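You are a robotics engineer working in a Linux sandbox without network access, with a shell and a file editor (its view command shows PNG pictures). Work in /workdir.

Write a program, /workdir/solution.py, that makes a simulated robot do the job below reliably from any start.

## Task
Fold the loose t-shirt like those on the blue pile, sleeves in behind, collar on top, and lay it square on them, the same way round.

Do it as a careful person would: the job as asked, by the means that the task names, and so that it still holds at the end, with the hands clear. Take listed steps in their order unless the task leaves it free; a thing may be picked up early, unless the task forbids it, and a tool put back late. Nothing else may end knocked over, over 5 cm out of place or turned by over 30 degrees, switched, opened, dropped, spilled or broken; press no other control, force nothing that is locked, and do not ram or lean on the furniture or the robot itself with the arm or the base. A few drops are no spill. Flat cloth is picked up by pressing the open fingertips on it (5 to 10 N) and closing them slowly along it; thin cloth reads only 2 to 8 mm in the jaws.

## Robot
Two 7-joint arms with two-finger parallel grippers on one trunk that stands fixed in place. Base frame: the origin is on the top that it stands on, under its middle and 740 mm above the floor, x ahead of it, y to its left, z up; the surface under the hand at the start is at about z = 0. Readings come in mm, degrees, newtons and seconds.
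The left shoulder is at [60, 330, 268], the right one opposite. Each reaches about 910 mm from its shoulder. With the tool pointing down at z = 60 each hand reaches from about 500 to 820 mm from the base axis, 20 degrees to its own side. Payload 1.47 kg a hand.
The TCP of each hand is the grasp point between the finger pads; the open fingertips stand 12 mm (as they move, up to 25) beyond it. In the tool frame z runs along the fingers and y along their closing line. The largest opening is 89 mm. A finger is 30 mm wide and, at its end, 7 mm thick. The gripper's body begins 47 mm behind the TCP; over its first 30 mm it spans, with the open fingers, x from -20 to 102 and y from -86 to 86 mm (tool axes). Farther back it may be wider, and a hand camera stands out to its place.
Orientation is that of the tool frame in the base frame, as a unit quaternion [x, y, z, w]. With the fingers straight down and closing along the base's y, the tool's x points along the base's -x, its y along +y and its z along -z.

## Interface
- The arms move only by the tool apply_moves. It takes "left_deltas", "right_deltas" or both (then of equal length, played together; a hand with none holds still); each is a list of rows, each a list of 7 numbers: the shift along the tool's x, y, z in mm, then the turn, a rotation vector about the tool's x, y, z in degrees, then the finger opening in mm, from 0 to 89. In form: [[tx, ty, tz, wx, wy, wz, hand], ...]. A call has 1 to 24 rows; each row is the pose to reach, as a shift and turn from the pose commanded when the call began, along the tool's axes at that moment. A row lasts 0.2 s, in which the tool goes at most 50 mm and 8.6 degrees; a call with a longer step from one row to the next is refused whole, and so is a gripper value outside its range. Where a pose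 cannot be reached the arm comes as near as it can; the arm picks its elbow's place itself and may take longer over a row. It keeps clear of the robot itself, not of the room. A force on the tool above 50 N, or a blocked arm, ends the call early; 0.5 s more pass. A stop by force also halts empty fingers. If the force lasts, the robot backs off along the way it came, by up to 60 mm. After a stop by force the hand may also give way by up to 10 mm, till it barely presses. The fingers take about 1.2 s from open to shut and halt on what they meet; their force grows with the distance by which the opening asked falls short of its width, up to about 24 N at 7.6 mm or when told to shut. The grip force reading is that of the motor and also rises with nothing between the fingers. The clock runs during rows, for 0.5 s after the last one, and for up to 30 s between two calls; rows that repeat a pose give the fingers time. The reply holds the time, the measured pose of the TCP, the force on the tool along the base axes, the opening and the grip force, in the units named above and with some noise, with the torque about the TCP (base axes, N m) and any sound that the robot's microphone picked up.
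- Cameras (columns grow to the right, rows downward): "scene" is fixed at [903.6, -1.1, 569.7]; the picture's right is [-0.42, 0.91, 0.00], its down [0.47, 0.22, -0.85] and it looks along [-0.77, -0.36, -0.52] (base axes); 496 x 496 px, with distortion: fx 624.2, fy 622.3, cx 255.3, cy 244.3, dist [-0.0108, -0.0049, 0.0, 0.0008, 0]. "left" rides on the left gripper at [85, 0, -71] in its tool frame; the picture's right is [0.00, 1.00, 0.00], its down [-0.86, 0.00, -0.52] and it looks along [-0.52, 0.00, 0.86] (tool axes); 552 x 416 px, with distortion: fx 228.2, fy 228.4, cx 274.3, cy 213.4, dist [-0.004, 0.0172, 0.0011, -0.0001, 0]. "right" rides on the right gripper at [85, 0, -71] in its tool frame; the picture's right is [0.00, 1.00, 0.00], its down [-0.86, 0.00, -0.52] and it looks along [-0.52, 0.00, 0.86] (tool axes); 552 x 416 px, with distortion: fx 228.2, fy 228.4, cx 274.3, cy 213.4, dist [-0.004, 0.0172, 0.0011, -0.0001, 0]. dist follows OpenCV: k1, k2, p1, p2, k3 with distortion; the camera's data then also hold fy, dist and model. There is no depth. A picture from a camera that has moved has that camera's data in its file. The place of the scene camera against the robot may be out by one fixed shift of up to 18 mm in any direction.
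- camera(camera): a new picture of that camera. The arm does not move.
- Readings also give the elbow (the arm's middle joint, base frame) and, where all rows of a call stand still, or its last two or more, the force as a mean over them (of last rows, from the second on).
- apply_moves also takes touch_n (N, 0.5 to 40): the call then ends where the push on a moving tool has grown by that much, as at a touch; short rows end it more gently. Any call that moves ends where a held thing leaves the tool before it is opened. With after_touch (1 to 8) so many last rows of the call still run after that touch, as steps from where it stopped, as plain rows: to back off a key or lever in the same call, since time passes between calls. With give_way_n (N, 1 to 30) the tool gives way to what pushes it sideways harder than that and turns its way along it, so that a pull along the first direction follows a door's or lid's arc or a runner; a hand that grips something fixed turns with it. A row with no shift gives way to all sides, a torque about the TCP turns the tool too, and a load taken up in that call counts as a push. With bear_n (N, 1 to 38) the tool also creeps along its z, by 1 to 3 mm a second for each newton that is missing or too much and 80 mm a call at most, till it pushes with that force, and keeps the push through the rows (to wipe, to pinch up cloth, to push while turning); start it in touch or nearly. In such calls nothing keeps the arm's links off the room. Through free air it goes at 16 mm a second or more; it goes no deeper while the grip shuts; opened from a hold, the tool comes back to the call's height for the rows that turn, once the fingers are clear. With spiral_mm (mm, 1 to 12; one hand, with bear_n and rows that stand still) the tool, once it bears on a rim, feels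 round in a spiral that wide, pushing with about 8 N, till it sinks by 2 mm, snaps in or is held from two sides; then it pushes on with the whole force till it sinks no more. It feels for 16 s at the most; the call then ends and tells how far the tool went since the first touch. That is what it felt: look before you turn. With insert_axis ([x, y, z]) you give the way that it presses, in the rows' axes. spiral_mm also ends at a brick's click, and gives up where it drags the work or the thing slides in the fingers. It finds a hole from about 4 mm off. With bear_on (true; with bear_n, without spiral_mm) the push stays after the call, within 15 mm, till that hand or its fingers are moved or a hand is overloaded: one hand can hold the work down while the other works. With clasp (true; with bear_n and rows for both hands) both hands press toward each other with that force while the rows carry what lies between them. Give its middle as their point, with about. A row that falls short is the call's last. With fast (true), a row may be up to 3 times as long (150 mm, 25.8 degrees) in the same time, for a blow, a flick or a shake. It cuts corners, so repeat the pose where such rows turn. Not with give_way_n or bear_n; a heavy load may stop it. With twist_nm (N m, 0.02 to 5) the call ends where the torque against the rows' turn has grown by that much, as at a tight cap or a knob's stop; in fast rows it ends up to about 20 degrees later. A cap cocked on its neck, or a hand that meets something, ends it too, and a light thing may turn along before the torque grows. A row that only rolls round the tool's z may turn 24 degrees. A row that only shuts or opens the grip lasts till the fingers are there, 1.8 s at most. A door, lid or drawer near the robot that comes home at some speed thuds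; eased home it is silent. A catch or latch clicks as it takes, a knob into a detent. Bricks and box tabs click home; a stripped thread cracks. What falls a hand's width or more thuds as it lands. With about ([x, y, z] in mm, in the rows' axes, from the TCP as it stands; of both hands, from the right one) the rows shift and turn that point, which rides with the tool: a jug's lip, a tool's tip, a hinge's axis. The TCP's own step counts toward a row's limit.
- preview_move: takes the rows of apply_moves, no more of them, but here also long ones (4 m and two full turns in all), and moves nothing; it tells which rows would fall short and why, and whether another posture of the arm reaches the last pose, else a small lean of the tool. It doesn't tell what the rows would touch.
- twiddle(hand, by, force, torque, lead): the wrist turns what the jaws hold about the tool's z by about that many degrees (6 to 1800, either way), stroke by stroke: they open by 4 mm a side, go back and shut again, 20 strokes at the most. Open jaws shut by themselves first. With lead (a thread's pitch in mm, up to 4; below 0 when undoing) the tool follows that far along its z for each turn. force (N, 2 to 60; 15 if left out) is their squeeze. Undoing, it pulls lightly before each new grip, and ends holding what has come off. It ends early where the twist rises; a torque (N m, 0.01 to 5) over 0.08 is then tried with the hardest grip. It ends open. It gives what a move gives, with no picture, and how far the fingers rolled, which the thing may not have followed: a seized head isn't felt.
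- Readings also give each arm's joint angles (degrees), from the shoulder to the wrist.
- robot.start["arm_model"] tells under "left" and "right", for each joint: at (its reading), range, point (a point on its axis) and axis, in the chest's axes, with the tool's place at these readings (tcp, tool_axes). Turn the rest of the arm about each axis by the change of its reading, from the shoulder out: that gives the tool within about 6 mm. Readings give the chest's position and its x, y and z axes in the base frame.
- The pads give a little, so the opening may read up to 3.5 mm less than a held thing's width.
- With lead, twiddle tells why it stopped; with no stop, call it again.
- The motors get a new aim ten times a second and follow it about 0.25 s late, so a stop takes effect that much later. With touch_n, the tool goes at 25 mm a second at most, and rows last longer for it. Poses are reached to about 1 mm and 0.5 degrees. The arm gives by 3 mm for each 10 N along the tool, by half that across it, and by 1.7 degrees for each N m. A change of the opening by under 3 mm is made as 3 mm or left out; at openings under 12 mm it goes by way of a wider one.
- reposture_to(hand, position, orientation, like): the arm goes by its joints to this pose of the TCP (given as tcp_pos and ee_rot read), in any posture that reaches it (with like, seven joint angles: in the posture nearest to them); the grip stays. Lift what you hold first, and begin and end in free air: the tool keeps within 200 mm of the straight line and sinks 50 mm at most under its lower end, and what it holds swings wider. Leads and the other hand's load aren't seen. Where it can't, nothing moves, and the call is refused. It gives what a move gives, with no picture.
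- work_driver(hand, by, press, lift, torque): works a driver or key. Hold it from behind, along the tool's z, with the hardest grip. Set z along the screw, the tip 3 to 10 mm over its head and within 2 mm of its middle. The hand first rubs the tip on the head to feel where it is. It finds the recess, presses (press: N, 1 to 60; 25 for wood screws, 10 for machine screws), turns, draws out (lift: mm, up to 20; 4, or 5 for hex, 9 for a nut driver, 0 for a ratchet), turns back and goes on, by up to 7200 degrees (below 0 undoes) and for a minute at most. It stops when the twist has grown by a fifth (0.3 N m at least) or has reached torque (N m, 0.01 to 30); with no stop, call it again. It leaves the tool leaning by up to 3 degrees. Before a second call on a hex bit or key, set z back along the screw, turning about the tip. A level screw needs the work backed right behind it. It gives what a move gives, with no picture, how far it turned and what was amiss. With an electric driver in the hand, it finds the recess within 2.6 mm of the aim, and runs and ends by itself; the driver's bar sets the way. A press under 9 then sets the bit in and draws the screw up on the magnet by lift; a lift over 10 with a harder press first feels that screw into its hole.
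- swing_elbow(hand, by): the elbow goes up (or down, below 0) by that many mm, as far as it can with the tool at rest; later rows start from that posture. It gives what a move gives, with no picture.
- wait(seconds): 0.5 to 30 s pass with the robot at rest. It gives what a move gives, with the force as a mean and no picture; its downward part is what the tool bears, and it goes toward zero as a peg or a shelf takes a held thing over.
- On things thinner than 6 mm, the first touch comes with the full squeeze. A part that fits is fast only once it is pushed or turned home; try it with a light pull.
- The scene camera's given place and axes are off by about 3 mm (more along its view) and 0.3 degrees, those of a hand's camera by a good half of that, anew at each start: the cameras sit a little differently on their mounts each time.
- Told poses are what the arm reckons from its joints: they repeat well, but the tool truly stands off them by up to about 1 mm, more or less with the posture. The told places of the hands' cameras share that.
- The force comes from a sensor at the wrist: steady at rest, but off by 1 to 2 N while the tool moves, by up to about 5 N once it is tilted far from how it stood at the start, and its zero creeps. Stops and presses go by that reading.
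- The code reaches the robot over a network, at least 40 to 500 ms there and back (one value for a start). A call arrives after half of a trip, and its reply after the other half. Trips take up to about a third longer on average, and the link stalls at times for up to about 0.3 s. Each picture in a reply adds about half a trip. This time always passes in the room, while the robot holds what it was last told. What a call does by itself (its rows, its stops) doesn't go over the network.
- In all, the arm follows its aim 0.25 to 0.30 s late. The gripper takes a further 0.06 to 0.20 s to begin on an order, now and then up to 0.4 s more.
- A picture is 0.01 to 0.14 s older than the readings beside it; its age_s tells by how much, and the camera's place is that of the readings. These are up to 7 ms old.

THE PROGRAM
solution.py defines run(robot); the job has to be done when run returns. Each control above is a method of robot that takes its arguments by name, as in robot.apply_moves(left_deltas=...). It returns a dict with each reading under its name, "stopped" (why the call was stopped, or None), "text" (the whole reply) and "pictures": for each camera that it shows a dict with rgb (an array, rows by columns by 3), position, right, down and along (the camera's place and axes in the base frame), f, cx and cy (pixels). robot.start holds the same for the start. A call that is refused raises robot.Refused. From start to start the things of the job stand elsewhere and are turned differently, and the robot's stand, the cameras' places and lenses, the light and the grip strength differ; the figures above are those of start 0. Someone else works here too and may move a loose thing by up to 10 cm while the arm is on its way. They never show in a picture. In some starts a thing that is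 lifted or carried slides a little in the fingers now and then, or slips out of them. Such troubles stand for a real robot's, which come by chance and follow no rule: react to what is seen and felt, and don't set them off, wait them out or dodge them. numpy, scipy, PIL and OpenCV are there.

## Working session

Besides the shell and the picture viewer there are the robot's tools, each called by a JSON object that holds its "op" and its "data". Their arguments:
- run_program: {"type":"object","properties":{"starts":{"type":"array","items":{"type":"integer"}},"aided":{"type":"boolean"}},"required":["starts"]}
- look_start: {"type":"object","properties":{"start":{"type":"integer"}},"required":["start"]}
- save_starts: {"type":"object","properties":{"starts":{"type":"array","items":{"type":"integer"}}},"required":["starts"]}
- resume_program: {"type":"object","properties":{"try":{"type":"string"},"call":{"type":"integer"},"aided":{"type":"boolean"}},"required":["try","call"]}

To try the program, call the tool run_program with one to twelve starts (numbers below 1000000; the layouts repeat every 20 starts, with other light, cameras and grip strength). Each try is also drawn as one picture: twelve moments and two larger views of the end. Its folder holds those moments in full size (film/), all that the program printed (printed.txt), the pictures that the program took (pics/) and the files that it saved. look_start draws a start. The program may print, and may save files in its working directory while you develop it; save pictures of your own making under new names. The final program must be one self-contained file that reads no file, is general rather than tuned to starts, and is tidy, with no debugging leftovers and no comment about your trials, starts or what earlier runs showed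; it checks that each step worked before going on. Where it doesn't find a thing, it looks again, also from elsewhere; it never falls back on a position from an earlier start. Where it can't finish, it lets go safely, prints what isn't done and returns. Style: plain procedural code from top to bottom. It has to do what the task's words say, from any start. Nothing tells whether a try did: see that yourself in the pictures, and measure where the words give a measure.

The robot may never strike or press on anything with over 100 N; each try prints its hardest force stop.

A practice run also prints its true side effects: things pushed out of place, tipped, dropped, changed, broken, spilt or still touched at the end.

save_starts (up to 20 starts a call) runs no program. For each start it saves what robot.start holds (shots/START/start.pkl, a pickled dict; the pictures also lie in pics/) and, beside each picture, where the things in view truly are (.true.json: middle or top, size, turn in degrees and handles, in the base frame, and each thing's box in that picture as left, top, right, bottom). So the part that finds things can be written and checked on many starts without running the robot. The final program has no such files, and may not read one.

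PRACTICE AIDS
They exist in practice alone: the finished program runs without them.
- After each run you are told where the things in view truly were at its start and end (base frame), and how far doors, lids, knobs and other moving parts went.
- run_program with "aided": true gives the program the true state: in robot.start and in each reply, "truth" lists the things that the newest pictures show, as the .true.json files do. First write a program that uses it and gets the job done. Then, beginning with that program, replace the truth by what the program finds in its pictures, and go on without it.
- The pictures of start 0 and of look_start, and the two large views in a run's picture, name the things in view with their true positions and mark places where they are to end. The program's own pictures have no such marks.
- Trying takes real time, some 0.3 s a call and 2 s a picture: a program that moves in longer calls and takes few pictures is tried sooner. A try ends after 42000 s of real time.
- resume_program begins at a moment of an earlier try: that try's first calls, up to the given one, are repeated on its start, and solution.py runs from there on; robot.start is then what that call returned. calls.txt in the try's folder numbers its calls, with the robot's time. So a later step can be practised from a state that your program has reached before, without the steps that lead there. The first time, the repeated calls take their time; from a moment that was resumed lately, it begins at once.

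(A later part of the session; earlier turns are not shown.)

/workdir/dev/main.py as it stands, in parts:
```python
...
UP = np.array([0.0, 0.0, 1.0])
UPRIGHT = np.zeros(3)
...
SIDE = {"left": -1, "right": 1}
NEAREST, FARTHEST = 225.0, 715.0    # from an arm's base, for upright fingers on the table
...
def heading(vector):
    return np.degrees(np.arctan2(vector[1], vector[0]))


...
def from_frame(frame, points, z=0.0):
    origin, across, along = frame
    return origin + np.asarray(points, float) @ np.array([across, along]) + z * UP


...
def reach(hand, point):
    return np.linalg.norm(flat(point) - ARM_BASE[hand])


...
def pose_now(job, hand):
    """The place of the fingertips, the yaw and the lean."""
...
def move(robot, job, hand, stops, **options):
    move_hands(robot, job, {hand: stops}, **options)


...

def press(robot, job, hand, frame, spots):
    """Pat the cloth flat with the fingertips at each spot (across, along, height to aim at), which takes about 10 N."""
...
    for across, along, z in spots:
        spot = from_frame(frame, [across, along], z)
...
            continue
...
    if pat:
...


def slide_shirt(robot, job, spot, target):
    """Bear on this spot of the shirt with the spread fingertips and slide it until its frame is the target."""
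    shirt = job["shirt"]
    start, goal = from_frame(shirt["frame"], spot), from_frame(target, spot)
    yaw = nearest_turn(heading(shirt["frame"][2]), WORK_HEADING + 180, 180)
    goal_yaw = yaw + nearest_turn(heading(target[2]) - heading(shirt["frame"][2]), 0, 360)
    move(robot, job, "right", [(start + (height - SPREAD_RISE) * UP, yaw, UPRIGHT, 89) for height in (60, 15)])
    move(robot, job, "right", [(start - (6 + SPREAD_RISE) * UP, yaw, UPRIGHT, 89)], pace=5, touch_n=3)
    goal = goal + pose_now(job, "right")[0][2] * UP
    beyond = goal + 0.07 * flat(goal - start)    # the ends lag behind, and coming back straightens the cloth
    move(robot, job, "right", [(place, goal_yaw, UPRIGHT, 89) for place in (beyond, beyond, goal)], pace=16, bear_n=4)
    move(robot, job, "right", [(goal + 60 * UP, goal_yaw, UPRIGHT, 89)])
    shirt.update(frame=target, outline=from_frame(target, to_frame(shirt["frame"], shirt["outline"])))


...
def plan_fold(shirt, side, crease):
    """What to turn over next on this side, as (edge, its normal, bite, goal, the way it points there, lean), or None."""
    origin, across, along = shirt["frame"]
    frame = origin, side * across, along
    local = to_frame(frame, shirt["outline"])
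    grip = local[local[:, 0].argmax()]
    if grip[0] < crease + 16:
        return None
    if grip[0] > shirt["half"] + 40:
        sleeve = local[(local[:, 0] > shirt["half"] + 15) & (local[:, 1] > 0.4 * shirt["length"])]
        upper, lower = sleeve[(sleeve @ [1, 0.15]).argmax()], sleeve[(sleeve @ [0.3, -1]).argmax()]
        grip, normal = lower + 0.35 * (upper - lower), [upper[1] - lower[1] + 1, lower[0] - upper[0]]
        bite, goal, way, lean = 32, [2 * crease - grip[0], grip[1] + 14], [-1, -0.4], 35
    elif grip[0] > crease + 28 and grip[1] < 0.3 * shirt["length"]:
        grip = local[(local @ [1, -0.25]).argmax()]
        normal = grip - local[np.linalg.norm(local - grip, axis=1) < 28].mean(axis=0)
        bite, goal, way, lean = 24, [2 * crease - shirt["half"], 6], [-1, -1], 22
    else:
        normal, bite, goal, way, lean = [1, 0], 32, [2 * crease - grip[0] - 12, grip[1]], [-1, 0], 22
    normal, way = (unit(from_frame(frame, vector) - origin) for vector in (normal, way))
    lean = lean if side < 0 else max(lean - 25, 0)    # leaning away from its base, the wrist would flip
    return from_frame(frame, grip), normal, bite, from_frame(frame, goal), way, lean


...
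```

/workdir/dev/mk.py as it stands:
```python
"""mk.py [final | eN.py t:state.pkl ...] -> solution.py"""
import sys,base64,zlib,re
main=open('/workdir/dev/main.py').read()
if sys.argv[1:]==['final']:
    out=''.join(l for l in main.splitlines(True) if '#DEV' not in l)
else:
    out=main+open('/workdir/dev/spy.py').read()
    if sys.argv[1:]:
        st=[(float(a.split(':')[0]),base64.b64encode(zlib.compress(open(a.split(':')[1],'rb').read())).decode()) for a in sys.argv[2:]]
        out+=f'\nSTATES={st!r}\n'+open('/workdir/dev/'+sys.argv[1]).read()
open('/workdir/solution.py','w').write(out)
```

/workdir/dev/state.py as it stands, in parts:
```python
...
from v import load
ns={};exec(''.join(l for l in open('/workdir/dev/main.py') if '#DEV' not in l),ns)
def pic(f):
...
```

```bash
cd /workdir && python3 - <<'EOF'
s=open('dev/main.py').read()
i=s.index('def press(robot');j=s.index('def slide_shirt')
s=s[:i]+'''def press(robot, job, hand, frame, spots):
    """Pat the cloth flat with the fingertips at each spot (across, along, height to aim at), which takes about 10 N."""
    yaw, pat = heading(frame[2]) + 90, []
    for across, along, z in spots:
        spot = from_frame(frame, [across, along], z)
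        if min(reach(arm, spot) for arm in SIDE) < NEAREST:
            continue
        move(robot, job, hand, [*pat, (spot + 50 * UP, yaw, UPRIGHT, 44)])
        arrived = np.linalg.norm(pose_now(job, hand)[0] - spot - 50 * UP) < 6
        pat = [(spot + lift * UP, yaw, UPRIGHT, 44) for lift in (10, 0, 0, 36, 50)] if arrived else []
    if pat:
        move(robot, job, hand, pat)


'''+s[j:]
open('dev/main.py','w').write(s)
EOF
cat > dev/tr.py <<'EOF'
"""stdin: lines 'start cx cy  h1x h1y h2x h2y  nx ny nz  px py turn' -> in the pile's frame"""
import sys,numpy as np
for l in sys.stdin:
    v=[float(x) for x in l.split()]
    if not v: continue
    h=np.radians(v[-1]-90);al=np.array([np.cos(h),np.sin(h)]);ac=np.array([al[1],-al[0]]);p=np.array(v[-3:-1])
    f=lambda i:tuple(int(round(x)) for x in ((np.array(v[i:i+2])-p)@ac,(np.array(v[i:i+2])-p)@al))
    print(int(v[0]),'centre',f(1),'hem',f(3),f(5),'neck',f(7),int(v[9]))
EOF
python3 dev/tr.py <<'EOF'
100 170 -85 160 -181 75 -120 82 -162 43 167 -93 136
103 170 -113 107 -193 60 -104 68 -167 43 161 -115 115
106 229 -63 236 -146 136 -114 188 -180 41 220 -66 152
109 226 -82 188 -152 120 -63 120 -139 43 209 -87 123
112 245 -28 238 -103 154 -72 167 -119 24 244 -25 142
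115 207 -84 180 -160 105 -122 127 -171 43 196 -85 134
EOF
python3 dev/w.py 030_100:R-4 030_103:R-4 030_106:R-4 030_109:R-4 030_112:R-4 030_115:R-4 cols=3
```

```text
100 centre (-3, 8) hem (56, -68) (-47, -83) neck (-13, -109) 43
103 centre (2, 9) hem (48, -82) (-53, -87) neck (8, -106) 43
106 centre (7, 7) hem (52, -63) (-52, -82) neck (25, -116) 41
109 centre (5, 17) hem (43, -53) (-69, -62) neck (-5, -103) 43
112 centre (3, -2) hem (43, -65) (-42, -92) neck (-3, -121) 24
115 centre (7, 9) hem (43, -64) (-37, -91) neck (14, -109) 43
```

View /workdir/dev/v.png

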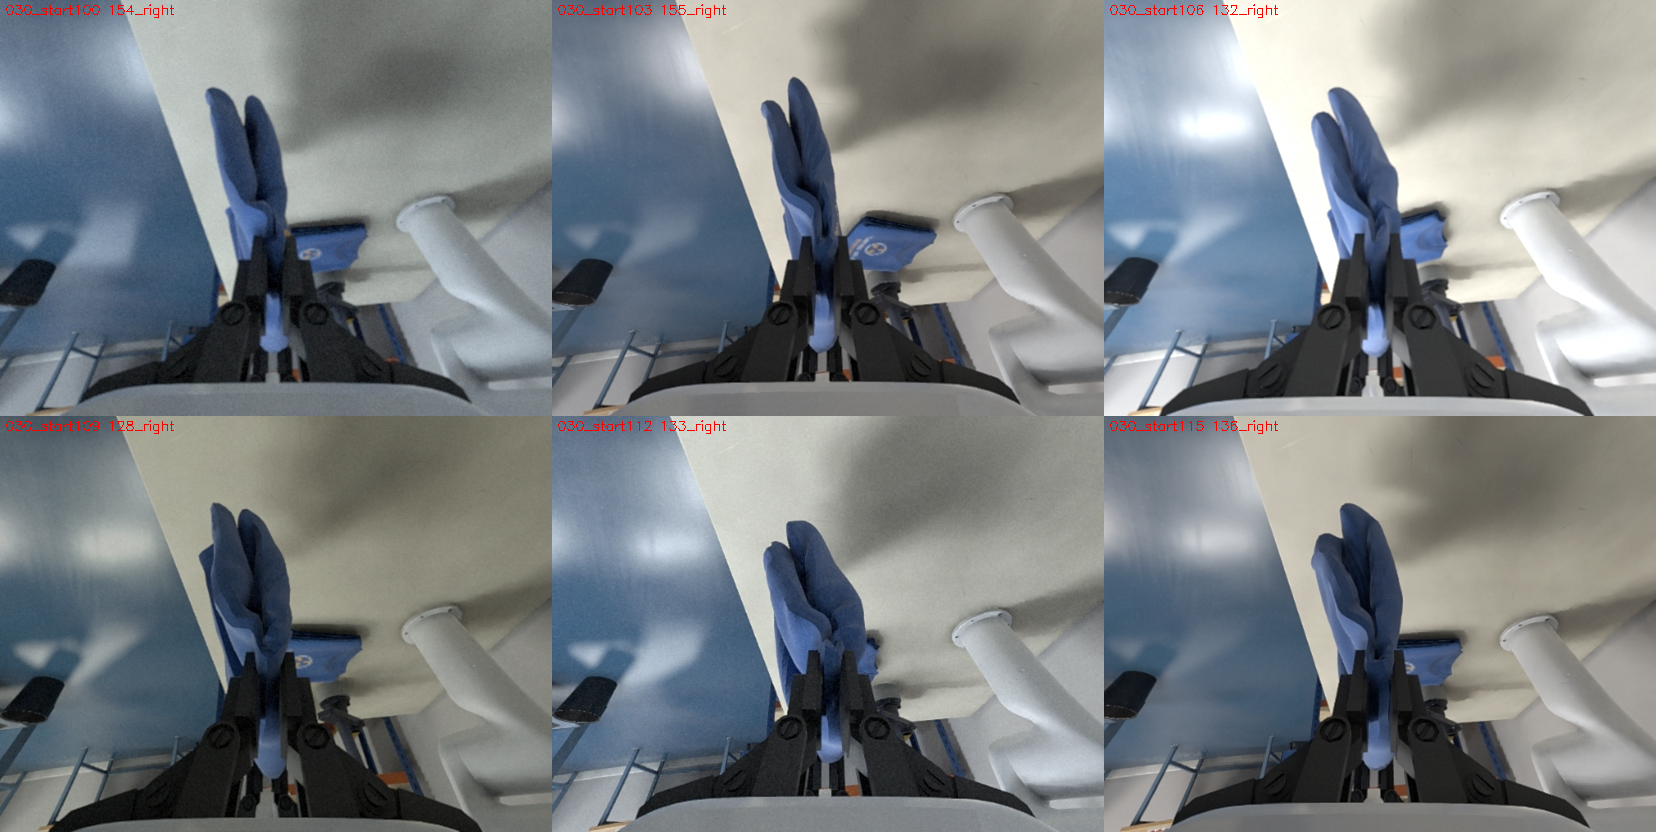

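```bash
cd /workdir && python3 dev/w.py 030_100:zR7 R8 zR9 R10 zR11 030_103:zR7 R8 zR9 R10 zR11 030_109:zR7 R8 zR9 030_115:R8 zR9 cols=5 s=0.7; sed -n 22,46p runs/030_start100/calls.txt | tr '\n' ';'; sed -n 22,46p runs/030_start103/calls.txt | tr '\n' ';'
```

```text
22 49.5 s apply_moves;23 49.9 s camera;24 51.3 s apply_moves;25 52.8 s apply_moves;26 54.7 s apply_moves;27 57.5 s apply_moves;28 58.8 s apply_moves;29 61.2 s reposture_to;30 61.5 s camera;31 65.9 s apply_moves;32 66.1 s camera;33 67.5 s apply_moves;34 69.1 s apply_moves;35 71.0 s apply_moves;36 73.4 s apply_moves;37 77.7 s apply_moves;38 79.7 s apply_moves;39 83.0 s reposture_to;40 83.3 s camera;41 87.7 s apply_moves;42 88.2 s camera;43 89.5 s apply_moves;44 91.0 s apply_moves;45 98.0 s apply_moves;46 101.3 s apply_moves;22 43.6 s apply_moves;23 43.7 s camera;24 44.8 s apply_moves;25 46.2 s apply_moves;26 47.9 s apply_moves;27 50.2 s apply_moves;28 52.2 s apply_moves;29 53.9 s apply_moves;30 56.2 s reposture_to;31 56.3 s camera;32 59.7 s apply_moves;33 59.8 s camera;34 61.0 s apply_moves;35 62.4 s apply_moves;36 64.1 s apply_moves;37 68.0 s apply_moves;38 71.2 s apply_moves;39 72.5 s apply_moves;40 75.0 s reposture_to;41 75.1 s camera;42 78.2 s apply_moves;43 78.4 s camera;44 79.5 s apply_moves;45 80.9 s apply_moves;46 87.8 s apply_moves;
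```

View /workdir/dev/v.png

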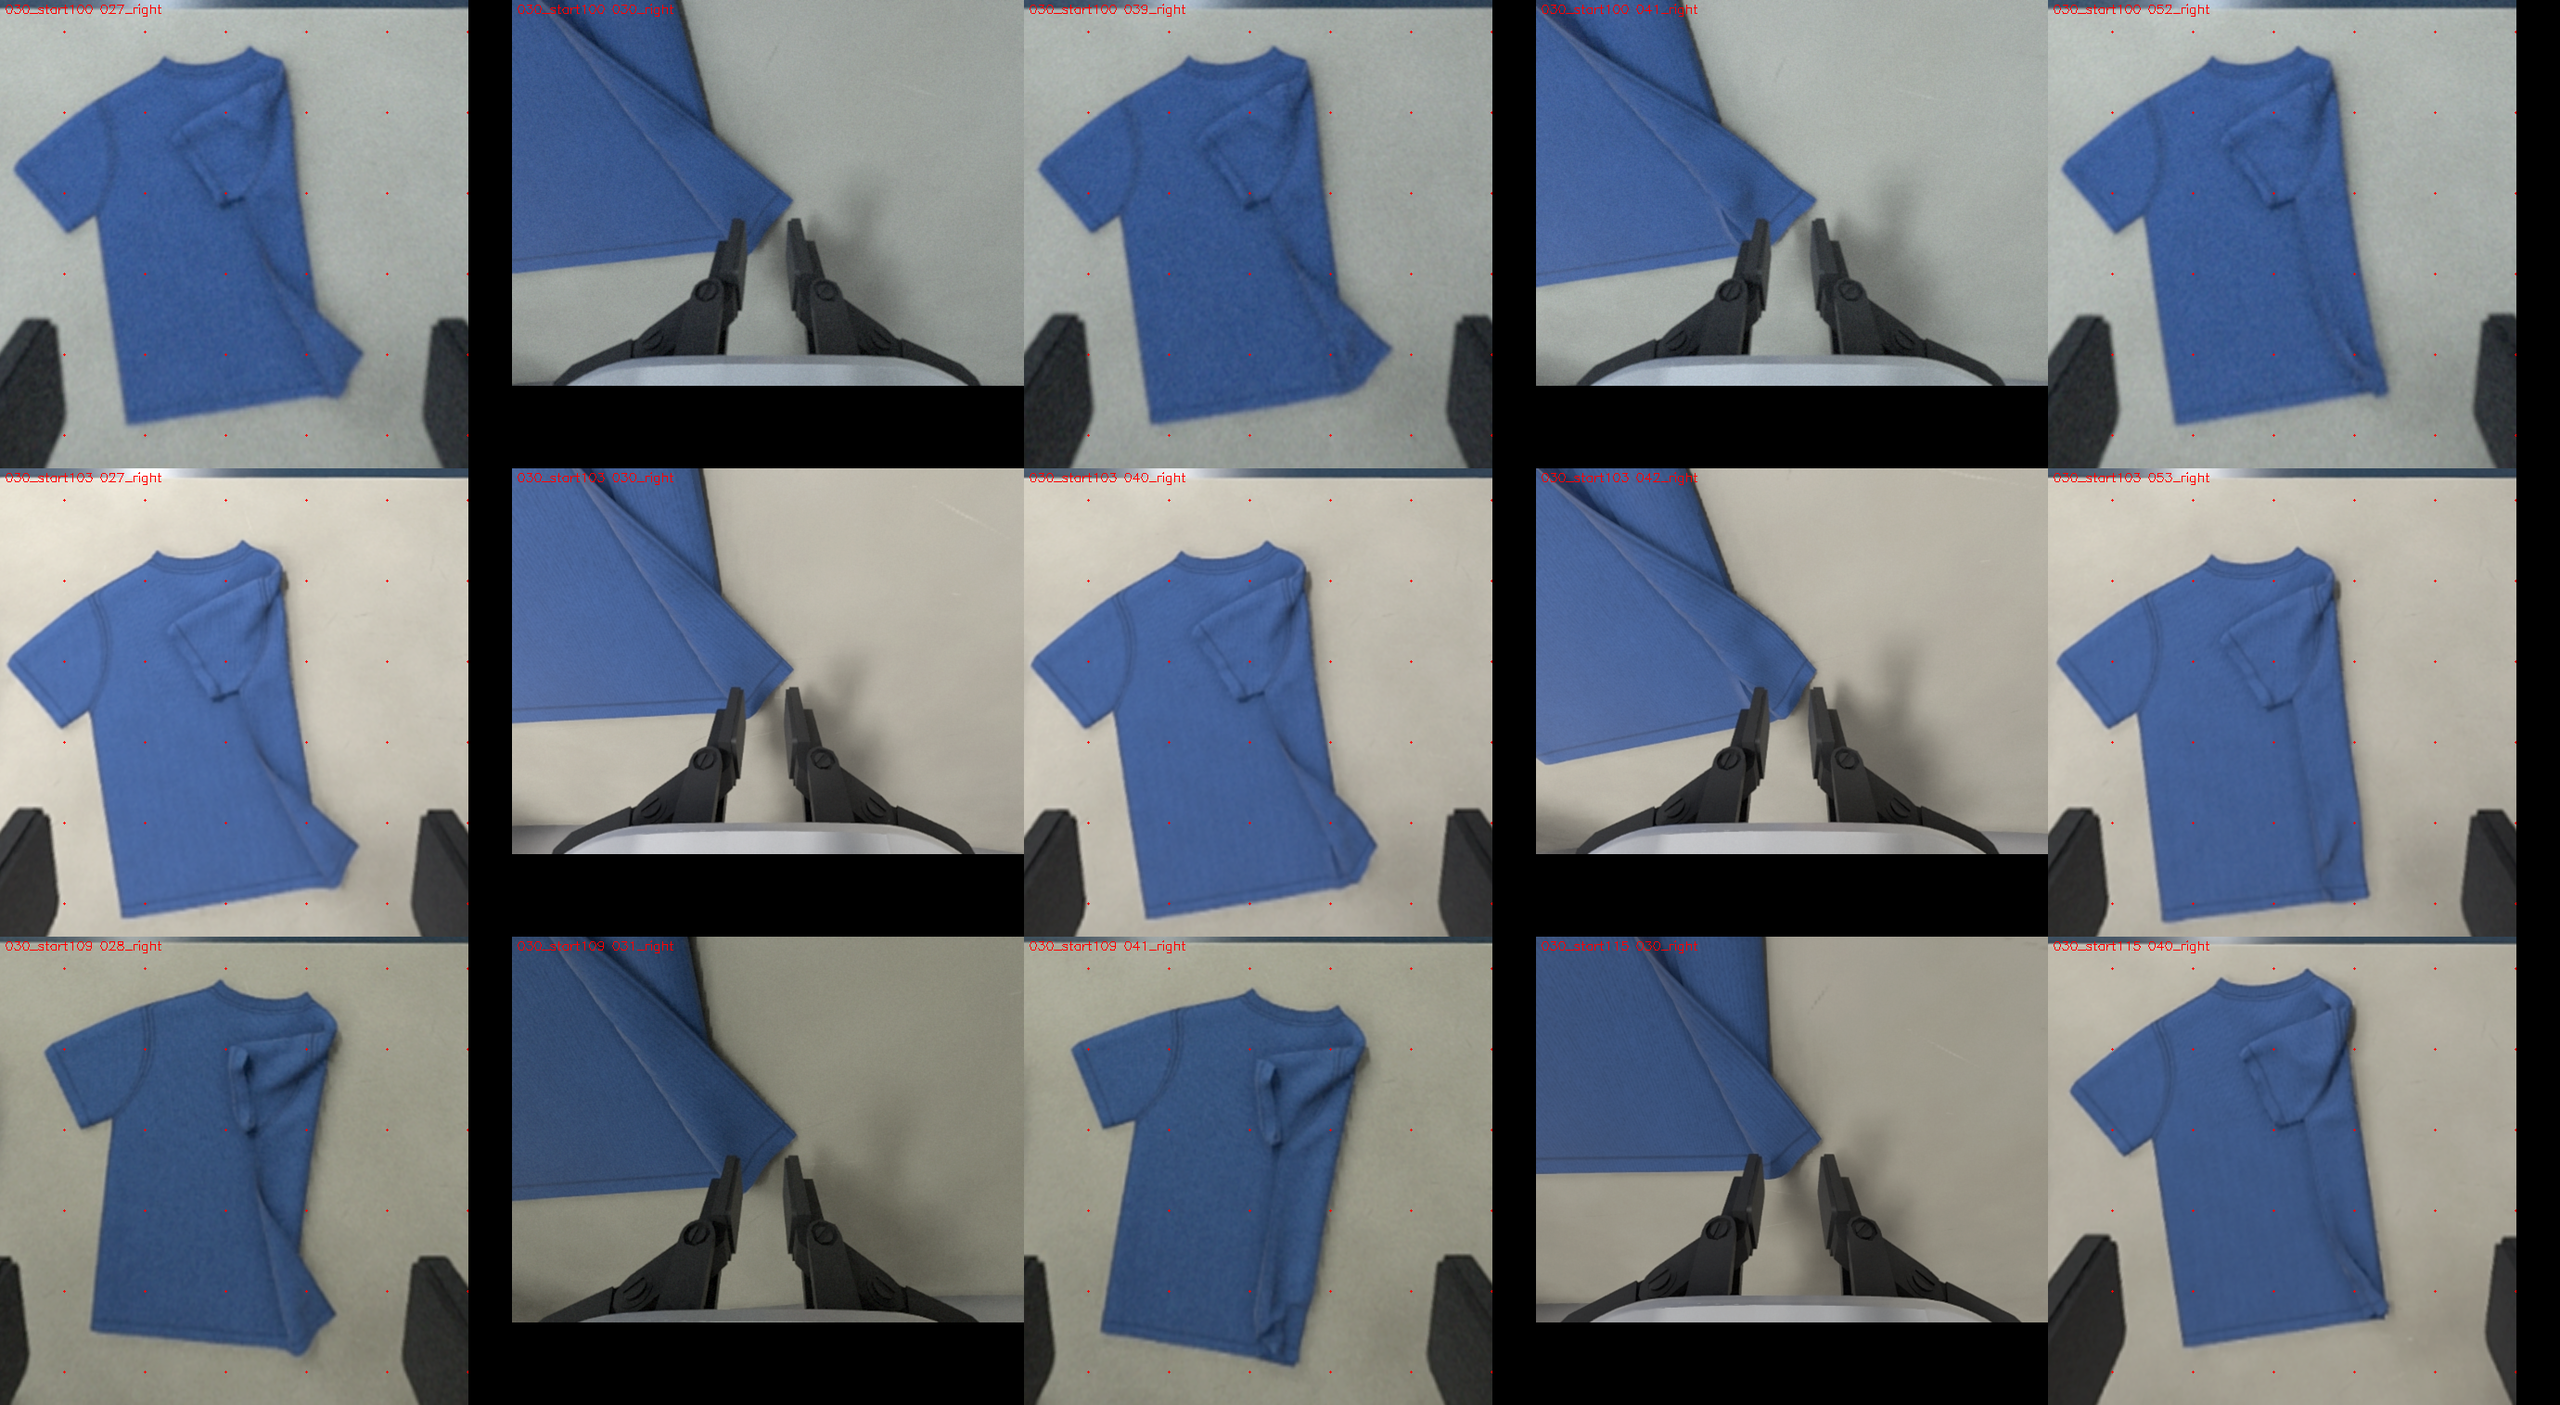

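```bash
cd /workdir && cat dev/e16.py && python3 - <<'EOF'
s=open('dev/main.py').read()
def rep(a,b,n=1):
    global s
    assert s.count(a)==n,(a,s.count(a))
    s=s.replace(a,b)
rep("[2 * crease - grip[0], grip[1] + 14]","[2 * crease - grip[0], grip[1] + 4]")
rep('''24, [2 * crease - shirt["half"], 6], [-1, -1], 22''','''26, [2 * (crease - 9) - shirt["half"], 6], [-1, -1], 22''')
open('dev/main.py','w').write(s)
EOF
python3 dev/mk.py e16.py
```

```text
def run(robot):
    job={"reply": robot.start, "holding": [], "home": None};robot=Spy(robot,job)
    get_ready(robot,job);save(job,'get_ready')
    make_strip(robot,job);save(job,'make_strip')
```

{"op": "run_program", "data": {"starts": [53,100,106,109,112,115], "aided": true}}

```text
start 53: the program ran to its end; ended at 126 s after 68 calls; force stops 0; side effects: none; picture: runs/032_start53/film.png
truly, at the start (base frame, mm): blue t-shirt middle [441.0, -434.0, 2.0], its own corners (two of the hem, then the upper outer ends) [[358.0, -707.0, 2.0], [156.0, -441.0, 2.0], [380.0, -164.0, 3.0], [685.0, -565.0, 3.0]], the middle of its top edge [603.0, -311.0, 2.0], 100% lying open; folded blue t-shirt middle [175.0, -93.0, 31.0], turned 134.0 degrees; folded blue t-shirt middle [161.0, -94.0, 10.0], turned 131.0 degrees
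truly, at the end (base frame, mm): blue t-shirt middle [470.0, -468.0, 6.0], its own corners (two of the hem, then the upper outer ends) [[338.0, -671.0, 7.0], [246.0, -546.0, 17.0], [586.0, -438.0, 11.0], [531.0, -365.0, 6.0]], the middle of its top edge [631.0, -348.0, 2.0], 58% lying open
 -3, 24, -87] eb=-194  
 46 pinch         t=79.3 r (530,-215,2.3) Fz=2.0 w=31.9 gf=0.1 q=[-47, -14, -4, 172, -4, 21, -85] eb=-194 stopped in row 4 (right hand): the force on the tool changed by as muc 
 47 pinch         t=86.2 r (543,-218,1.8) Fz=6.3 w=4.8 gf=6.2 q=[-46, -11, -6, 170, -2, 21, -88] eb=-197  
 48 fold_edge     t=88.4 r (544,-217,12.1) Fz=0.3 w=4.8 gf=6.1 q=[-44, 4, -6, 148, 1, 51, -89] eb=-196  
 49 let_go        t=91.8 r (583,-222,71.9) Fz=0.1 w=30.0 gf=0.1 q=[-44, -19, -7, 160, -4, 38, -86] eb=-198  
 50 take_posture  t=93.2 r (597,-144,170.4) Fz=0.0 w=88.8 gf=0.1 q=[-39, -27, 3, 148, 1, 59, -76] eb=-197  
 51 take_posture  t=95.2 r (639,88,394.8) Fz=0.3 w=88.8 gf=0.0 q=[-35, -8, 19, 96, 13, 86, -61] eb=-172  
## o=(624,-237) hd=36.9 fit=1.0 v=-14..449 top=29.0 15:-107/108 65:-108/107 115:-106/106 165:-100/105 215:-94/101 265:-93/98 315:-93/97 365:-90/94 415:-86/93
SAVED strip call 53 t 95.2
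 54 press         t=99.6 r (732,-170,46.8) Fz=0.4 w=44.4 gf=0.0 q=[-48, 12, 6, 131, -2, 37, 12] eb=-192  
 55 press         t=101.8 r (741,-67,47.2) Fz=0.2 w=43.6 gf=0.0 q=[-41, 16, 11, 125, -5, 39, 27] eb=-172  
 56 press         t=104.0 r (749,36,47.9) Fz=0.1 w=43.6 gf=0.0 q=[-33, 23, 15, 115, -8, 43, 39] eb=-145  
 57 press         t=106.3 r (759,135,46.5) Fz=0.4 w=43.6 gf=0.1 q=[-23, 33, 14, 100, -10, 49, 48] eb=-104  
 58 press         t=108.7 r (670,98,51.9) Fz=0.1 w=43.6 gf=0.0 q=[-25, 17, 17, 123, -7, 40, 50] eb=-132  
 59 press         t=110.7 r (663,44,52.2) Fz=0.3 w=43.6 gf=0.1 q=[-29, 11, 15, 132, -4, 38, 42] eb=-148  
 60 press         t=112.9 r (602,157,45.9) Fz=0.4 w=43.6 gf=0.1 q=[-18, 16, 21, 126, -9, 40, 62] eb=-116  
 61 press         t=115.2 r (583,60,47.2) Fz=0.1 w=43.6 gf=0.1 q=[-25, 2, 19, 144, -1, 34, 48] eb=-154  
 62 press         t=117.5 r (564,-42,47.5) Fz=0.2 w=43.6 gf=0.0 q=[-29, -10, 12, 158, 4, 33, 33] eb=-181  
 63 press         t=119.8 r (541,-144,46.8) Fz=0.0 w=43.6 gf=0.1 q=[-39, -22, 5, 168, 3, 34, 16] eb=-193  
 64 press         t=121.4 r (542,-144,47.9) Fz=0.1 w=43.6 gf=0.1 q=[-39, -22, 4, 168, 3, 34, 16] eb=-194  
 65 take_posture  t=122.8 r (565,-86,169.2) Fz=0.0 w=88.8 gf=0.1 q=[-34, -31, 9, 151, 5, 60, 24] eb=-203  
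 66 take_posture  t=125.3 r (635,86,395.3) Fz=0.6 w=88.8 gf=0.1 q=[-34, -10, 18, 97, 13, 86, -61] eb=-175  
## o=(630,-232) hd=36.9 fit=1.2 v=-11..446 top=25.0 15:-112/110 65:-107/108 115:-106/107 165:-104/106 215:-98/102 265:-95/98 315:-95/97 365:-92/98 415:-87/96
SAVED make_strip call 68 t 125.3

start 100: the program ran to its end; ended at 154 s after 71 calls; force stops 0; side effects: none; picture: runs/032_start100/film.png
truly, at the start (base frame, mm): blue t-shirt middle [471.0, -385.0, 2.0], its own corners (two of the hem, then the upper outer ends) [[465.0, -670.0, 2.0], [198.0, -471.0, 2.0], [337.0, -142.0, 3.0], [741.0, -445.0, 3.0]], the middle of its top edge [592.0, -223.0, 2.0], 100% lying open; folded blue t-shirt middle [166.0, -94.0, 31.0], turned 136.0 degrees; folded blue t-shirt middle [152.0, -97.0, 10.0], turned 134.0 degrees
truly, at the end (base frame, mm): blue t-shirt middle [460.0, -390.0, 7.0], its own corners (two of the hem, then the upper outer ends) [[349.0, -598.0, 19.0], [256.0, -502.0, 7.0], [568.0, -331.0, 16.0], [508.0, -270.0, 8.0]], the middle of its top edge [597.0, -243.0, 2.0], 56% lying open
-7, 24, -82] eb=-206  
 49 pinch         t=101.5 r (527,-157,3.4) Fz=2.8 w=32.5 gf=0.1 q=[-30, -14, -9, 172, -6, 22, -83] eb=-204 stopped in row 3 (right hand): the force on the tool changed by as muc 
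 50 pinch         t=108.6 r (542,-155,3.5) Fz=7.2 w=7.6 gf=5.1 q=[-29, -11, -10, 170, -5, 22, -84] eb=-202  
 51 fold_edge     t=111.0 r (523,-157,11.0) Fz=0.9 w=4.8 gf=27.9 q=[-27, 1, -11, 152, 1, 49, -89] eb=-184  
 52 let_go        t=114.7 r (562,-154,71.5) Fz=-0.1 w=29.7 gf=0.1 q=[-28, -23, -10, 163, -6, 40, -83] eb=-218  
 53 take_posture  t=116.2 r (575,-77,169.5) Fz=0.0 w=88.8 gf=0.0 q=[-22, -27, -2, 148, -2, 59, -73] eb=-228  
 54 take_posture  t=119.2 r (615,150,395.3) Fz=0.4 w=88.8 gf=0.1 q=[-17, -5, 12, 94, 10, 84, -51] eb=-170  
## o=(607,-181) hd=47.7 fit=0.5 v=-8..441 top=35.0 15:-90/102 65:-92/100 115:-95/96 165:-96/92 215:-94/91 265:-92/87 315:-87/85 365:-93/83 415:-82/83
SAVED strip call 56 t 119.2
 57 press         t=123.7 r (689,-98,46.5) Fz=0.3 w=43.7 gf=0.1 q=[-32, 7, 0, 138, 0, 36, 10] eb=-172  
 58 press         t=126.2 r (679,6,47.6) Fz=0.1 w=43.7 gf=0.1 q=[-28, 11, 9, 132, -3, 37, 26] eb=-152  
 59 press         t=128.6 r (668,107,47.6) Fz=-0.3 w=43.7 gf=0.2 q=[-19, 18, 12, 123, -6, 40, 38] eb=-121  
 60 press         t=131.0 r (668,206,46.9) Fz=-0.5 w=43.7 gf=0.0 q=[-12, 28, 14, 106, -9, 46, 49] eb=-80  
 61 press         t=134.3 r (591,155,52.5) Fz=-0.1 w=43.7 gf=0.1 q=[-12, 13, 15, 128, -5, 39, 48] eb=-117  
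 62 press         t=136.5 r (593,100,51.8) Fz=0.5 w=43.7 gf=0.1 q=[-16, 7, 13, 136, -2, 36, 41] eb=-138  
 63 press         t=139.1 r (501,198,47.1) Fz=0.0 w=43.7 gf=0.0 q=[-7, 12, 22, 132, -7, 38, 63] eb=-109  
 64 press         t=141.5 r (516,100,46.2) Fz=-0.4 w=43.7 gf=0.0 q=[-13, -1, 18, 148, 0, 33, 47] eb=-153  
 65 press         t=143.9 r (514,-2,47.0) Fz=0.3 w=43.7 gf=0.0 q=[-16, -15, 11, 162, 5, 33, 32] eb=-194  
 66 press         t=146.4 r (522,-105,47.0) Fz=0.2 w=43.7 gf=0.1 q=[-27, -25, 2, 170, 1, 35, 16] eb=-213  
 67 press         t=148.2 r (523,-104,47.0) Fz=-0.2 w=43.7 gf=0.0 q=[-27, -24, 2, 170, 1, 35, 16] eb=-212  
 68 take_posture  t=149.9 r (542,-42,170.5) Fz=0.6 w=88.8 gf=0.1 q=[-22, -31, 6, 151, 4, 60, 24] eb=-226  
 69 take_posture  t=153.2 r (603,144,394.9) Fz=0.0 w=88.8 gf=0.1 q=[-19, -8, 13, 96, 11, 84, -51] eb=-175  
## o=(610,-177) hd=47.1 fit=1.6 v=-4..440 top=27.0 15:-102/104 65:-104/102 115:-104/96 165:-101/93 215:-96/92 265:-93/89 315:-89/88 365:-95/85 415:-81/81
SAVED make_strip call 71 t 153.2

start 106: the program ran to its end; ended at 123 s after 68 calls; force stops 0; side effects: none; picture: runs/032_start106/film.png
truly, at the start (base frame, mm): blue t-shirt middle [476.0, -437.0, 2.0], its own corners (two of the hem, then the upper outer ends) [[360.0, -697.0, 2.0], [192.0, -410.0, 2.0], [448.0, -161.0, 3.0], [703.0, -597.0, 3.0]], the middle of its top edge [651.0, -334.0, 2.0], 100% lying open; folded blue t-shirt middle [220.0, -66.0, 31.0], turned 152.0 degrees; folded blue t-shirt middle [211.0, -75.0, 10.0], turned 149.0 degrees
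truly, at the end (base frame, mm): blue t-shirt middle [508.0, -463.0, 6.0], its own corners (two of the hem, then the upper outer ends) [[351.0, -648.0, 7.0], [277.0, -505.0, 10.0], [628.0, -445.0, 13.0], [585.0, -365.0, 5.0]], the middle of its top edge [682.0, -363.0, 2.0], 57% lying open
6, -15, -3, 172, -2, 23, -69] eb=-198  
 46 pinch         t=73.3 r (533,-162,2.7) Fz=1.7 w=31.5 gf=0.4 q=[-36, -13, -3, 172, -2, 21, -69] eb=-196 stopped in row 3 (right hand): the force on the tool changed by as muc 
 47 pinch         t=80.1 r (547,-166,2.1) Fz=6.8 w=6.3 gf=5.4 q=[-36, -10, -4, 169, -2, 21, -69] eb=-195  
 48 fold_edge     t=82.3 r (541,-165,10.8) Fz=-0.2 w=6.0 gf=4.5 q=[-35, 3, -9, 149, 8, 50, -81] eb=-187  
 49 let_go        t=85.7 r (579,-174,70.6) Fz=-0.2 w=30.0 gf=0.2 q=[-36, -19, -6, 161, -4, 38, -70] eb=-205  
 50 take_posture  t=86.8 r (597,-99,170.2) Fz=-0.2 w=88.8 gf=0.0 q=[-30, -25, 1, 146, 0, 58, -61] eb=-211  
 51 take_posture  t=89.4 r (647,123,394.7) Fz=0.2 w=88.8 gf=0.0 q=[-18, -3, 8, 91, 10, 85, -56] eb=-168  
## o=(622,-196) hd=30.5 fit=1.2 v=-15..445 top=31.0 15:-102/105 65:-102/105 115:-103/104 165:-97/100 215:-93/96 265:-92/93 315:-92/89 365:-90/86 415:-85/88
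SAVED strip call 53 t 89.4
 54 press         t=93.8 r (732,-142,47.9) Fz=0.3 w=44.4 gf=0.0 q=[-38, 12, -1, 130, 1, 38, 20] eb=-178  
 55 press         t=95.9 r (752,-39,47.0) Fz=0.2 w=43.5 gf=0.1 q=[-28, 18, 1, 121, -1, 40, 33] eb=-149  
 56 press         t=98.2 r (770,63,46.5) Fz=0.0 w=43.5 gf=0.0 q=[-20, 27, 3, 107, -1, 45, 42] eb=-113  
 57 press         t=100.6 r (798,157,47.4) Fz=0.0 w=43.5 gf=0.0 q=[-15, 40, 5, 86, -4, 54, 50] eb=-73  
 58 press         t=102.8 r (707,130,51.7) Fz=0.2 w=43.5 gf=0.1 q=[-13, 24, 5, 112, -3, 44, 53] eb=-98  
 59 press         t=105.5 r (693,79,52.0) Fz=0.1 w=43.5 gf=0.1 q=[-15, 18, 3, 121, -1, 41, 48] eb=-120  
 60 press         t=108.4 r (646,195,47.5) Fz=0.2 w=43.5 gf=0.1 q=[-6, 24, 8, 112, -4, 44, 64] eb=-80  
 61 press         t=111.4 r (616,104,47.0) Fz=0.2 w=43.5 gf=0.0 q=[-10, 11, 6, 132, -2, 37, 57] eb=-126  
 62 press         t=113.5 r (588,3,46.9) Fz=0.4 w=43.5 gf=0.2 q=[-15, -3, 2, 150, 0, 33, 47] eb=-170  
 63 press         t=115.7 r (554,-95,47.7) Fz=0.0 w=43.5 gf=0.0 q=[-23, -16, -3, 163, -1, 34, 34] eb=-206  
 64 press         t=117.5 r (555,-96,46.8) Fz=0.0 w=43.5 gf=0.1 q=[-24, -17, -3, 164, -2, 33, 35] eb=-206  
 65 take_posture  t=119.6 r (577,-42,170.0) Fz=0.1 w=88.8 gf=0.0 q=[-20, -24, 1, 146, 1, 58, 40] eb=-220  
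 66 take_posture  t=122.2 r (642,122,394.7) Fz=0.3 w=88.8 gf=0.1 q=[-19, -4, 9, 93, 10, 85, -56] eb=-171  
## o=(627,-190) hd=30.3 fit=1.4 v=-12..445 top=24.0 15:-105/108 65:-104/107 115:-104/105 165:-100/102 215:-94/97 265:-93/94 315:-93/91 365:-91/89 415:-87/85
SAVED make_strip call 68 t 122.2

start 109: the program ran to its end; ended at 162 s after 68 calls; force stops 0; side effects: none; picture: runs/032_start109/film.png
truly, at the start (base frame, mm): blue t-shirt middle [484.0, -398.0, 2.0], its own corners (two of the hem, then the upper outer ends) [[409.0, -673.0, 2.0], [200.0, -414.0, 2.0], [415.0, -129.0, 3.0], [732.0, -522.0, 3.0]], the middle of its top edge [642.0, -270.0, 2.0], 100% lying open; folded blue t-shirt middle [209.0, -87.0, 31.0], turned 123.0 degrees; folded blue t-shirt middle [194.0, -83.0, 10.0], turned 120.0 degrees
truly, at the end (base frame, mm): blue t-shirt middle [519.0, -418.0, 6.0], its own corners (two of the hem, then the upper outer ends) [[382.0, -614.0, 8.0], [335.0, -516.0, 6.0], [623.0, -391.0, 21.0], [567.0, -306.0, 11.0]], the middle of its top edge [679.0, -298.0, 2.0], 56% lying open
171, -9, 24, -92] eb=-211  
 46 pinch         t=101.3 r (532,-139,5.2) Fz=2.0 w=26.0 gf=0.1 q=[-23, -14, -14, 171, -8, 22, -92] eb=-210 stopped in row 4 (right hand): the force on the tool changed by as muc 
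 47 pinch         t=108.3 r (541,-136,4.3) Fz=7.1 w=2.3 gf=9.2 q=[-22, -11, -14, 169, -7, 22, -93] eb=-204  
 48 fold_edge     t=112.5 r (616,-136,12.6) Fz=-1.2 w=2.0 gf=8.0 q=[-24, 10, -21, 141, 28, 48, -62] eb=-173  
 49 let_go        t=116.3 r (640,-166,72.3) Fz=0.2 w=30.0 gf=0.0 q=[-20, -8, -21, 149, -4, 38, -33] eb=-204  
 50 take_posture  t=117.9 r (640,-84,170.5) Fz=-0.3 w=88.4 gf=0.1 q=[-15, -15, -13, 138, -4, 57, -20] eb=-216  
 51 take_posture  t=120.9 r (644,162,395.1) Fz=-0.6 w=88.8 gf=0.0 q=[-1, 1, -4, 87, 9, 85, -51] eb=-155  
## o=(631,-161) hd=39.1 fit=0.9 v=-12..445 top=32.0 15:-69/95 65:-85/95 115:-100/94 165:-102/92 215:-101/92 265:-99/88 315:-98/86 365:-97/85 415:-95/83
SAVED strip call 53 t 120.9
 54 press         t=127.1 r (719,-87,46.9) Fz=0.0 w=43.9 gf=0.0 q=[-15, 12, -17, 131, 6, 37, 15] eb=-149  
 55 press         t=129.8 r (730,14,46.2) Fz=0.2 w=43.6 gf=0.0 q=[-8, 19, -13, 121, 6, 40, 26] eb=-115  
 56 press         t=133.2 r (736,114,47.1) Fz=0.1 w=43.9 gf=0.1 q=[-2, 27, -10, 108, 7, 45, 35] eb=-76  
 57 press         t=135.9 r (742,215,47.0) Fz=0.0 w=43.9 gf=0.1 q=[3, 39, -8, 89, 7, 53, 43] eb=-30  
 58 press         t=139.3 r (665,174,52.0) Fz=-0.2 w=43.9 gf=0.0 q=[7, 23, -9, 113, 5, 44, 46] eb=-67  
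 59 press         t=141.7 r (660,120,51.5) Fz=-0.3 w=43.9 gf=0.1 q=[4, 17, -11, 123, 5, 40, 41] eb=-94  
 60 press         t=144.6 r (585,231,46.9) Fz=-0.1 w=43.9 gf=0.0 q=[15, 22, -6, 115, 4, 43, 57] eb=-55  
 61 press         t=147.2 r (575,132,47.6) Fz=-0.1 w=43.9 gf=0.0 q=[12, 9, -9, 135, 2, 36, 52] eb=-114  
 62 press         t=149.8 r (561,31,47.2) Fz=0.1 w=43.9 gf=0.0 q=[6, -4, -14, 150, -1, 33, 45] eb=-174  
 63 press         t=152.4 r (559,-73,47.0) Fz=-0.1 w=43.9 gf=0.0 q=[-3, -15, -22, 161, -10, 33, 36] eb=-223  
 64 press         t=154.4 r (560,-74,46.7) Fz=-0.2 w=43.9 gf=0.0 q=[-3, -15, -22, 161, -10, 33, 36] eb=-223  
 65 take_posture  t=156.2 r (579,-14,170.6) Fz=-0.5 w=88.4 gf=0.1 q=[1, -22, -15, 143, -6, 58, 41] eb=-243  
 66 take_posture  t=160.0 r (639,163,394.8) Fz=-0.4 w=88.4 gf=0.1 q=[-10, 0, 4, 88, 9, 84, -51] eb=-156  
## o=(633,-156) hd=37.9 fit=1.8 v=-10..444 top=25.0 15:-87/99 65:-96/97 115:-104/96 165:-105/93 215:-104/92 265:-102/89 315:-100/88 365:-99/88 415:-96/87
SAVED make_strip call 68 t 160.0

start 112: the program ran to its end; ended at 153 s after 68 calls; force stops 0; side effects: none; picture: runs/032_start112/film.png
truly, at the start (base frame, mm): blue t-shirt middle [469.0, -439.0, 2.0], its own corners (two of the hem, then the upper outer ends) [[390.0, -713.0, 2.0], [184.0, -452.0, 2.0], [402.0, -170.0, 3.0], [715.0, -566.0, 3.0]], the middle of its top edge [628.0, -313.0, 2.0], 100% lying open; folded blue t-shirt middle [244.0, -24.0, 31.0], turned 142.0 degrees; folded blue t-shirt middle [233.0, -33.0, 10.0], turned 140.0 degrees
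truly, at the end (base frame, mm): blue t-shirt middle [513.0, -473.0, 6.0], its own corners (two of the hem, then the upper outer ends) [[393.0, -684.0, 7.0], [329.0, -592.0, 15.0], [617.0, -427.0, 32.0], [572.0, -366.0, 10.0]], the middle of its top edge [663.0, -340.0, 2.0], 56% lying open
, -14, 5, 171, 3, 23, -87] eb=-189  
 46 pinch         t=95.5 r (533,-144,2.5) Fz=2.7 w=26.0 gf=0.0 q=[-39, -12, 5, 171, 2, 21, -87] eb=-188 stopped in row 4 (right hand): the force on the tool changed by as muc 
 47 pinch         t=102.4 r (543,-144,2.0) Fz=7.1 w=4.0 gf=3.5 q=[-39, -10, 4, 169, 3, 21, -87] eb=-187  
 48 fold_edge     t=106.4 r (642,-182,11.2) Fz=0.2 w=4.0 gf=3.7 q=[-46, 14, -6, 134, 21, 51, -63] eb=-198  
 49 let_go        t=110.0 r (667,-213,70.8) Fz=-0.2 w=30.1 gf=0.0 q=[-39, -2, -9, 143, -1, 39, -42] eb=-195  
 50 take_posture  t=111.5 r (668,-130,171.1) Fz=0.0 w=88.7 gf=0.1 q=[-33, -12, -3, 135, -1, 57, -30] eb=-195  
 51 take_posture  t=113.7 r (671,117,394.7) Fz=0.1 w=88.7 gf=0.0 q=[-18, 0, 6, 87, 10, 86, -58] eb=-162  
## o=(671,-211) hd=41.2 fit=2.2 v=-13..446 top=34.0 15:-83/111 65:-85/107 115:-87/104 165:-88/104 215:-88/100 265:-88/96 315:-88/94 365:-83/92 415:-78/88
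SAVED strip call 53 t 113.7
 54 press         t=119.6 r (770,-137,48.4) Fz=0.1 w=44.0 gf=0.0 q=[-29, 18, -10, 122, 5, 41, 6] eb=-161  
 55 press         t=122.3 r (774,-34,46.3) Fz=0.3 w=44.0 gf=0.1 q=[-20, 22, -8, 116, 4, 42, 19] eb=-131  
 56 press         t=124.7 r (774,68,46.9) Fz=0.1 w=44.0 gf=0.0 q=[-13, 28, -5, 106, 4, 46, 29] eb=-96  
 57 press         t=127.9 r (778,166,47.6) Fz=-0.2 w=44.0 gf=0.1 q=[-8, 38, -2, 90, 2, 52, 38] eb=-59  
 58 press         t=131.2 r (692,126,51.3) Fz=0.2 w=44.0 gf=0.1 q=[-5, 22, -3, 115, 2, 43, 40] eb=-92  
 59 press         t=133.7 r (690,69,52.3) Fz=0.1 w=44.0 gf=0.0 q=[-8, 16, -4, 124, 2, 40, 34] eb=-116  
 60 press         t=136.2 r (627,178,46.9) Fz=0.4 w=44.0 gf=0.1 q=[2, 20, -1, 119, 0, 41, 50] eb=-82  
 61 press         t=138.7 r (613,80,47.5) Fz=0.2 w=44.0 gf=0.0 q=[-3, 8, -4, 136, 1, 36, 42] eb=-131  
 62 press         t=141.2 r (608,-23,46.4) Fz=0.5 w=44.0 gf=0.0 q=[-9, -2, -10, 148, 0, 33, 30] eb=-172  
 63 press         t=144.1 r (603,-126,47.6) Fz=0.2 w=43.7 gf=0.0 q=[-16, -10, -18, 156, -6, 32, 20] eb=-205  
 64 press         t=146.2 r (603,-126,46.9) Fz=-0.1 w=43.7 gf=0.0 q=[-16, -9, -19, 156, -5, 33, 18] eb=-204  
 65 take_posture  t=148.4 r (621,-66,170.6) Fz=0.6 w=88.7 gf=0.0 q=[-13, -18, -12, 140, -4, 57, 27] eb=-221  
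 66 take_posture  t=151.1 r (677,114,394.9) Fz=0.0 w=88.7 gf=0.0 q=[-13, 1, 0, 87, 10, 86, -58] eb=-161  
## o=(675,-204) hd=40.3 fit=2.1 v=-11..443 top=36.0 15:-92/112 65:-92/111 115:-94/107 165:-93/104 215:-93/101 265:-91/96 315:-89/97 365:-84/95 415:-79/91
SAVED make_strip call 68 t 151.1

start 115: the program ran to its end; ended at 92 s after 49 calls; force stops 0; side effects: none; picture: runs/032_start115/film.png
truly, at the start (base frame, mm): blue t-shirt middle [492.0, -379.0, 2.0], its own corners (two of the hem, then the upper outer ends) [[487.0, -665.0, 2.0], [220.0, -466.0, 2.0], [357.0, -137.0, 3.0], [763.0, -438.0, 3.0]], the middle of its top edge [612.0, -217.0, 2.0], 100% lying open; folded blue t-shirt middle [196.0, -85.0, 31.0], turned 134.0 degrees; folded blue t-shirt middle [182.0, -86.0, 10.0], turned 131.0 degrees
truly, at the end (base frame, mm): blue t-shirt middle [502.0, -383.0, 7.0], its own corners (two of the hem, then the upper outer ends) [[417.0, -608.0, 7.0], [304.0, -513.0, 7.0], [602.0, -303.0, 22.0], [540.0, -265.0, 9.0]], the middle of its top edge [623.0, -223.0, 2.0], 56% lying open
7.9 r (400,105,9.0) Fz=0.2 w=32.5 gf=0.0 q=[20, -3, 2, 159, 1, 24, -63] eb=-156  
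 27 pinch         t=49.3 r (401,106,2.3) Fz=1.9 w=32.5 gf=0.1 q=[20, -1, 2, 159, 0, 22, -62] eb=-149 stopped in row 4 (right hand): the force on the tool changed by as muc 
 28 pinch         t=52.1 r (413,117,1.9) Fz=6.3 w=4.0 gf=27.2 q=[19, 1, 2, 157, -1, 22, -62] eb=-139  
 29 fold_edge     t=55.3 r (613,144,14.6) Fz=0.3 w=3.7 gf=27.8 q=[-3, 37, -11, 100, 32, 74, -62] eb=-52  
 30 let_go        t=58.9 r (652,135,74.9) Fz=-0.1 w=29.4 gf=0.0 q=[16, 16, -21, 120, 8, 45, -41] eb=-87  
 31 take_posture  t=60.6 r (649,145,169.9) Fz=-0.1 w=88.7 gf=0.2 q=[17, 9, -21, 112, 4, 60, -37] eb=-117  
 32 take_posture  t=61.9 r (639,177,394.5) Fz=0.2 w=88.7 gf=0.0 q=[-3, 2, -1, 86, 9, 84, -50] eb=-150  
## o=(651,-146) hd=53.2 fit=0.6 v=-13..443 top=37.0 15:-102/104 65:-99/102 115:-97/100 165:-94/95 215:-93/91 265:-90/90 315:-87/89 365:-90/86 415:-83/79
SAVED strip call 34 t 61.9
 35 press         t=65.5 r (727,-55,47.6) Fz=0.1 w=44.0 gf=0.0 q=[-19, 14, -9, 127, 3, 39, 6] eb=-144  
 36 press         t=67.6 r (706,46,47.5) Fz=0.0 w=44.0 gf=0.0 q=[-10, 17, -6, 123, 2, 40, 19] eb=-118  
 37 press         t=69.8 r (687,147,47.1) Fz=0.2 w=44.0 gf=0.0 q=[-3, 24, -3, 113, 2, 43, 30] eb=-82  
 38 press         t=72.0 r (668,243,47.8) Fz=-0.1 w=44.0 gf=0.0 q=[4, 32, -2, 99, 1, 48, 39] eb=-40  
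 39 press         t=74.2 r (603,184,51.2) Fz=0.0 w=44.3 gf=0.0 q=[5, 18, -1, 122, 1, 41, 39] eb=-86  
 40 press         t=76.2 r (611,131,52.5) Fz=0.3 w=44.3 gf=0.1 q=[2, 12, -3, 129, 1, 38, 35] eb=-109  
 41 press         t=78.7 r (509,221,46.8) Fz=0.1 w=44.3 gf=0.0 q=[14, 14, 2, 127, -1, 39, 53] eb=-84  
 42 press         t=80.9 r (535,124,46.5) Fz=-0.1 w=44.3 gf=0.1 q=[7, 4, -2, 141, 1, 34, 41] eb=-134  
 43 press         t=83.1 r (543,22,48.3) Fz=0.3 w=44.0 gf=0.0 q=[1, -7, -8, 154, -2, 33, 32] eb=-186  
 44 press         t=85.3 r (554,-79,46.6) Fz=0.1 w=44.3 gf=0.1 q=[-8, -16, -17, 162, -8, 33, 20] eb=-223  
 45 press         t=87.5 r (554,-79,46.8) Fz=-0.4 w=44.0 gf=0.2 q=[-8, -16, -17, 162, -9, 33, 20] eb=-222  
 46 take_posture  t=88.9 r (575,-15,170.9) Fz=0.0 w=88.7 gf=0.0 q=[-4, -22, -10, 144, -5, 58, 26] eb=-240  
 47 take_posture  t=91.1 r (639,177,394.9) Fz=-0.3 w=88.7 gf=0.1 q=[-4, 2, 0, 85, 9, 85, -50] eb=-149  
## o=(652,-140) hd=51.7 fit=1.8 v=-9..442 top=31.0 15:-105/106 65:-104/103 115:-98/102 165:-95/98 215:-94/92 265:-92/90 315:-89/90 365:-97/88 415:-80/78
SAVED make_strip call 49 t 91.1
```

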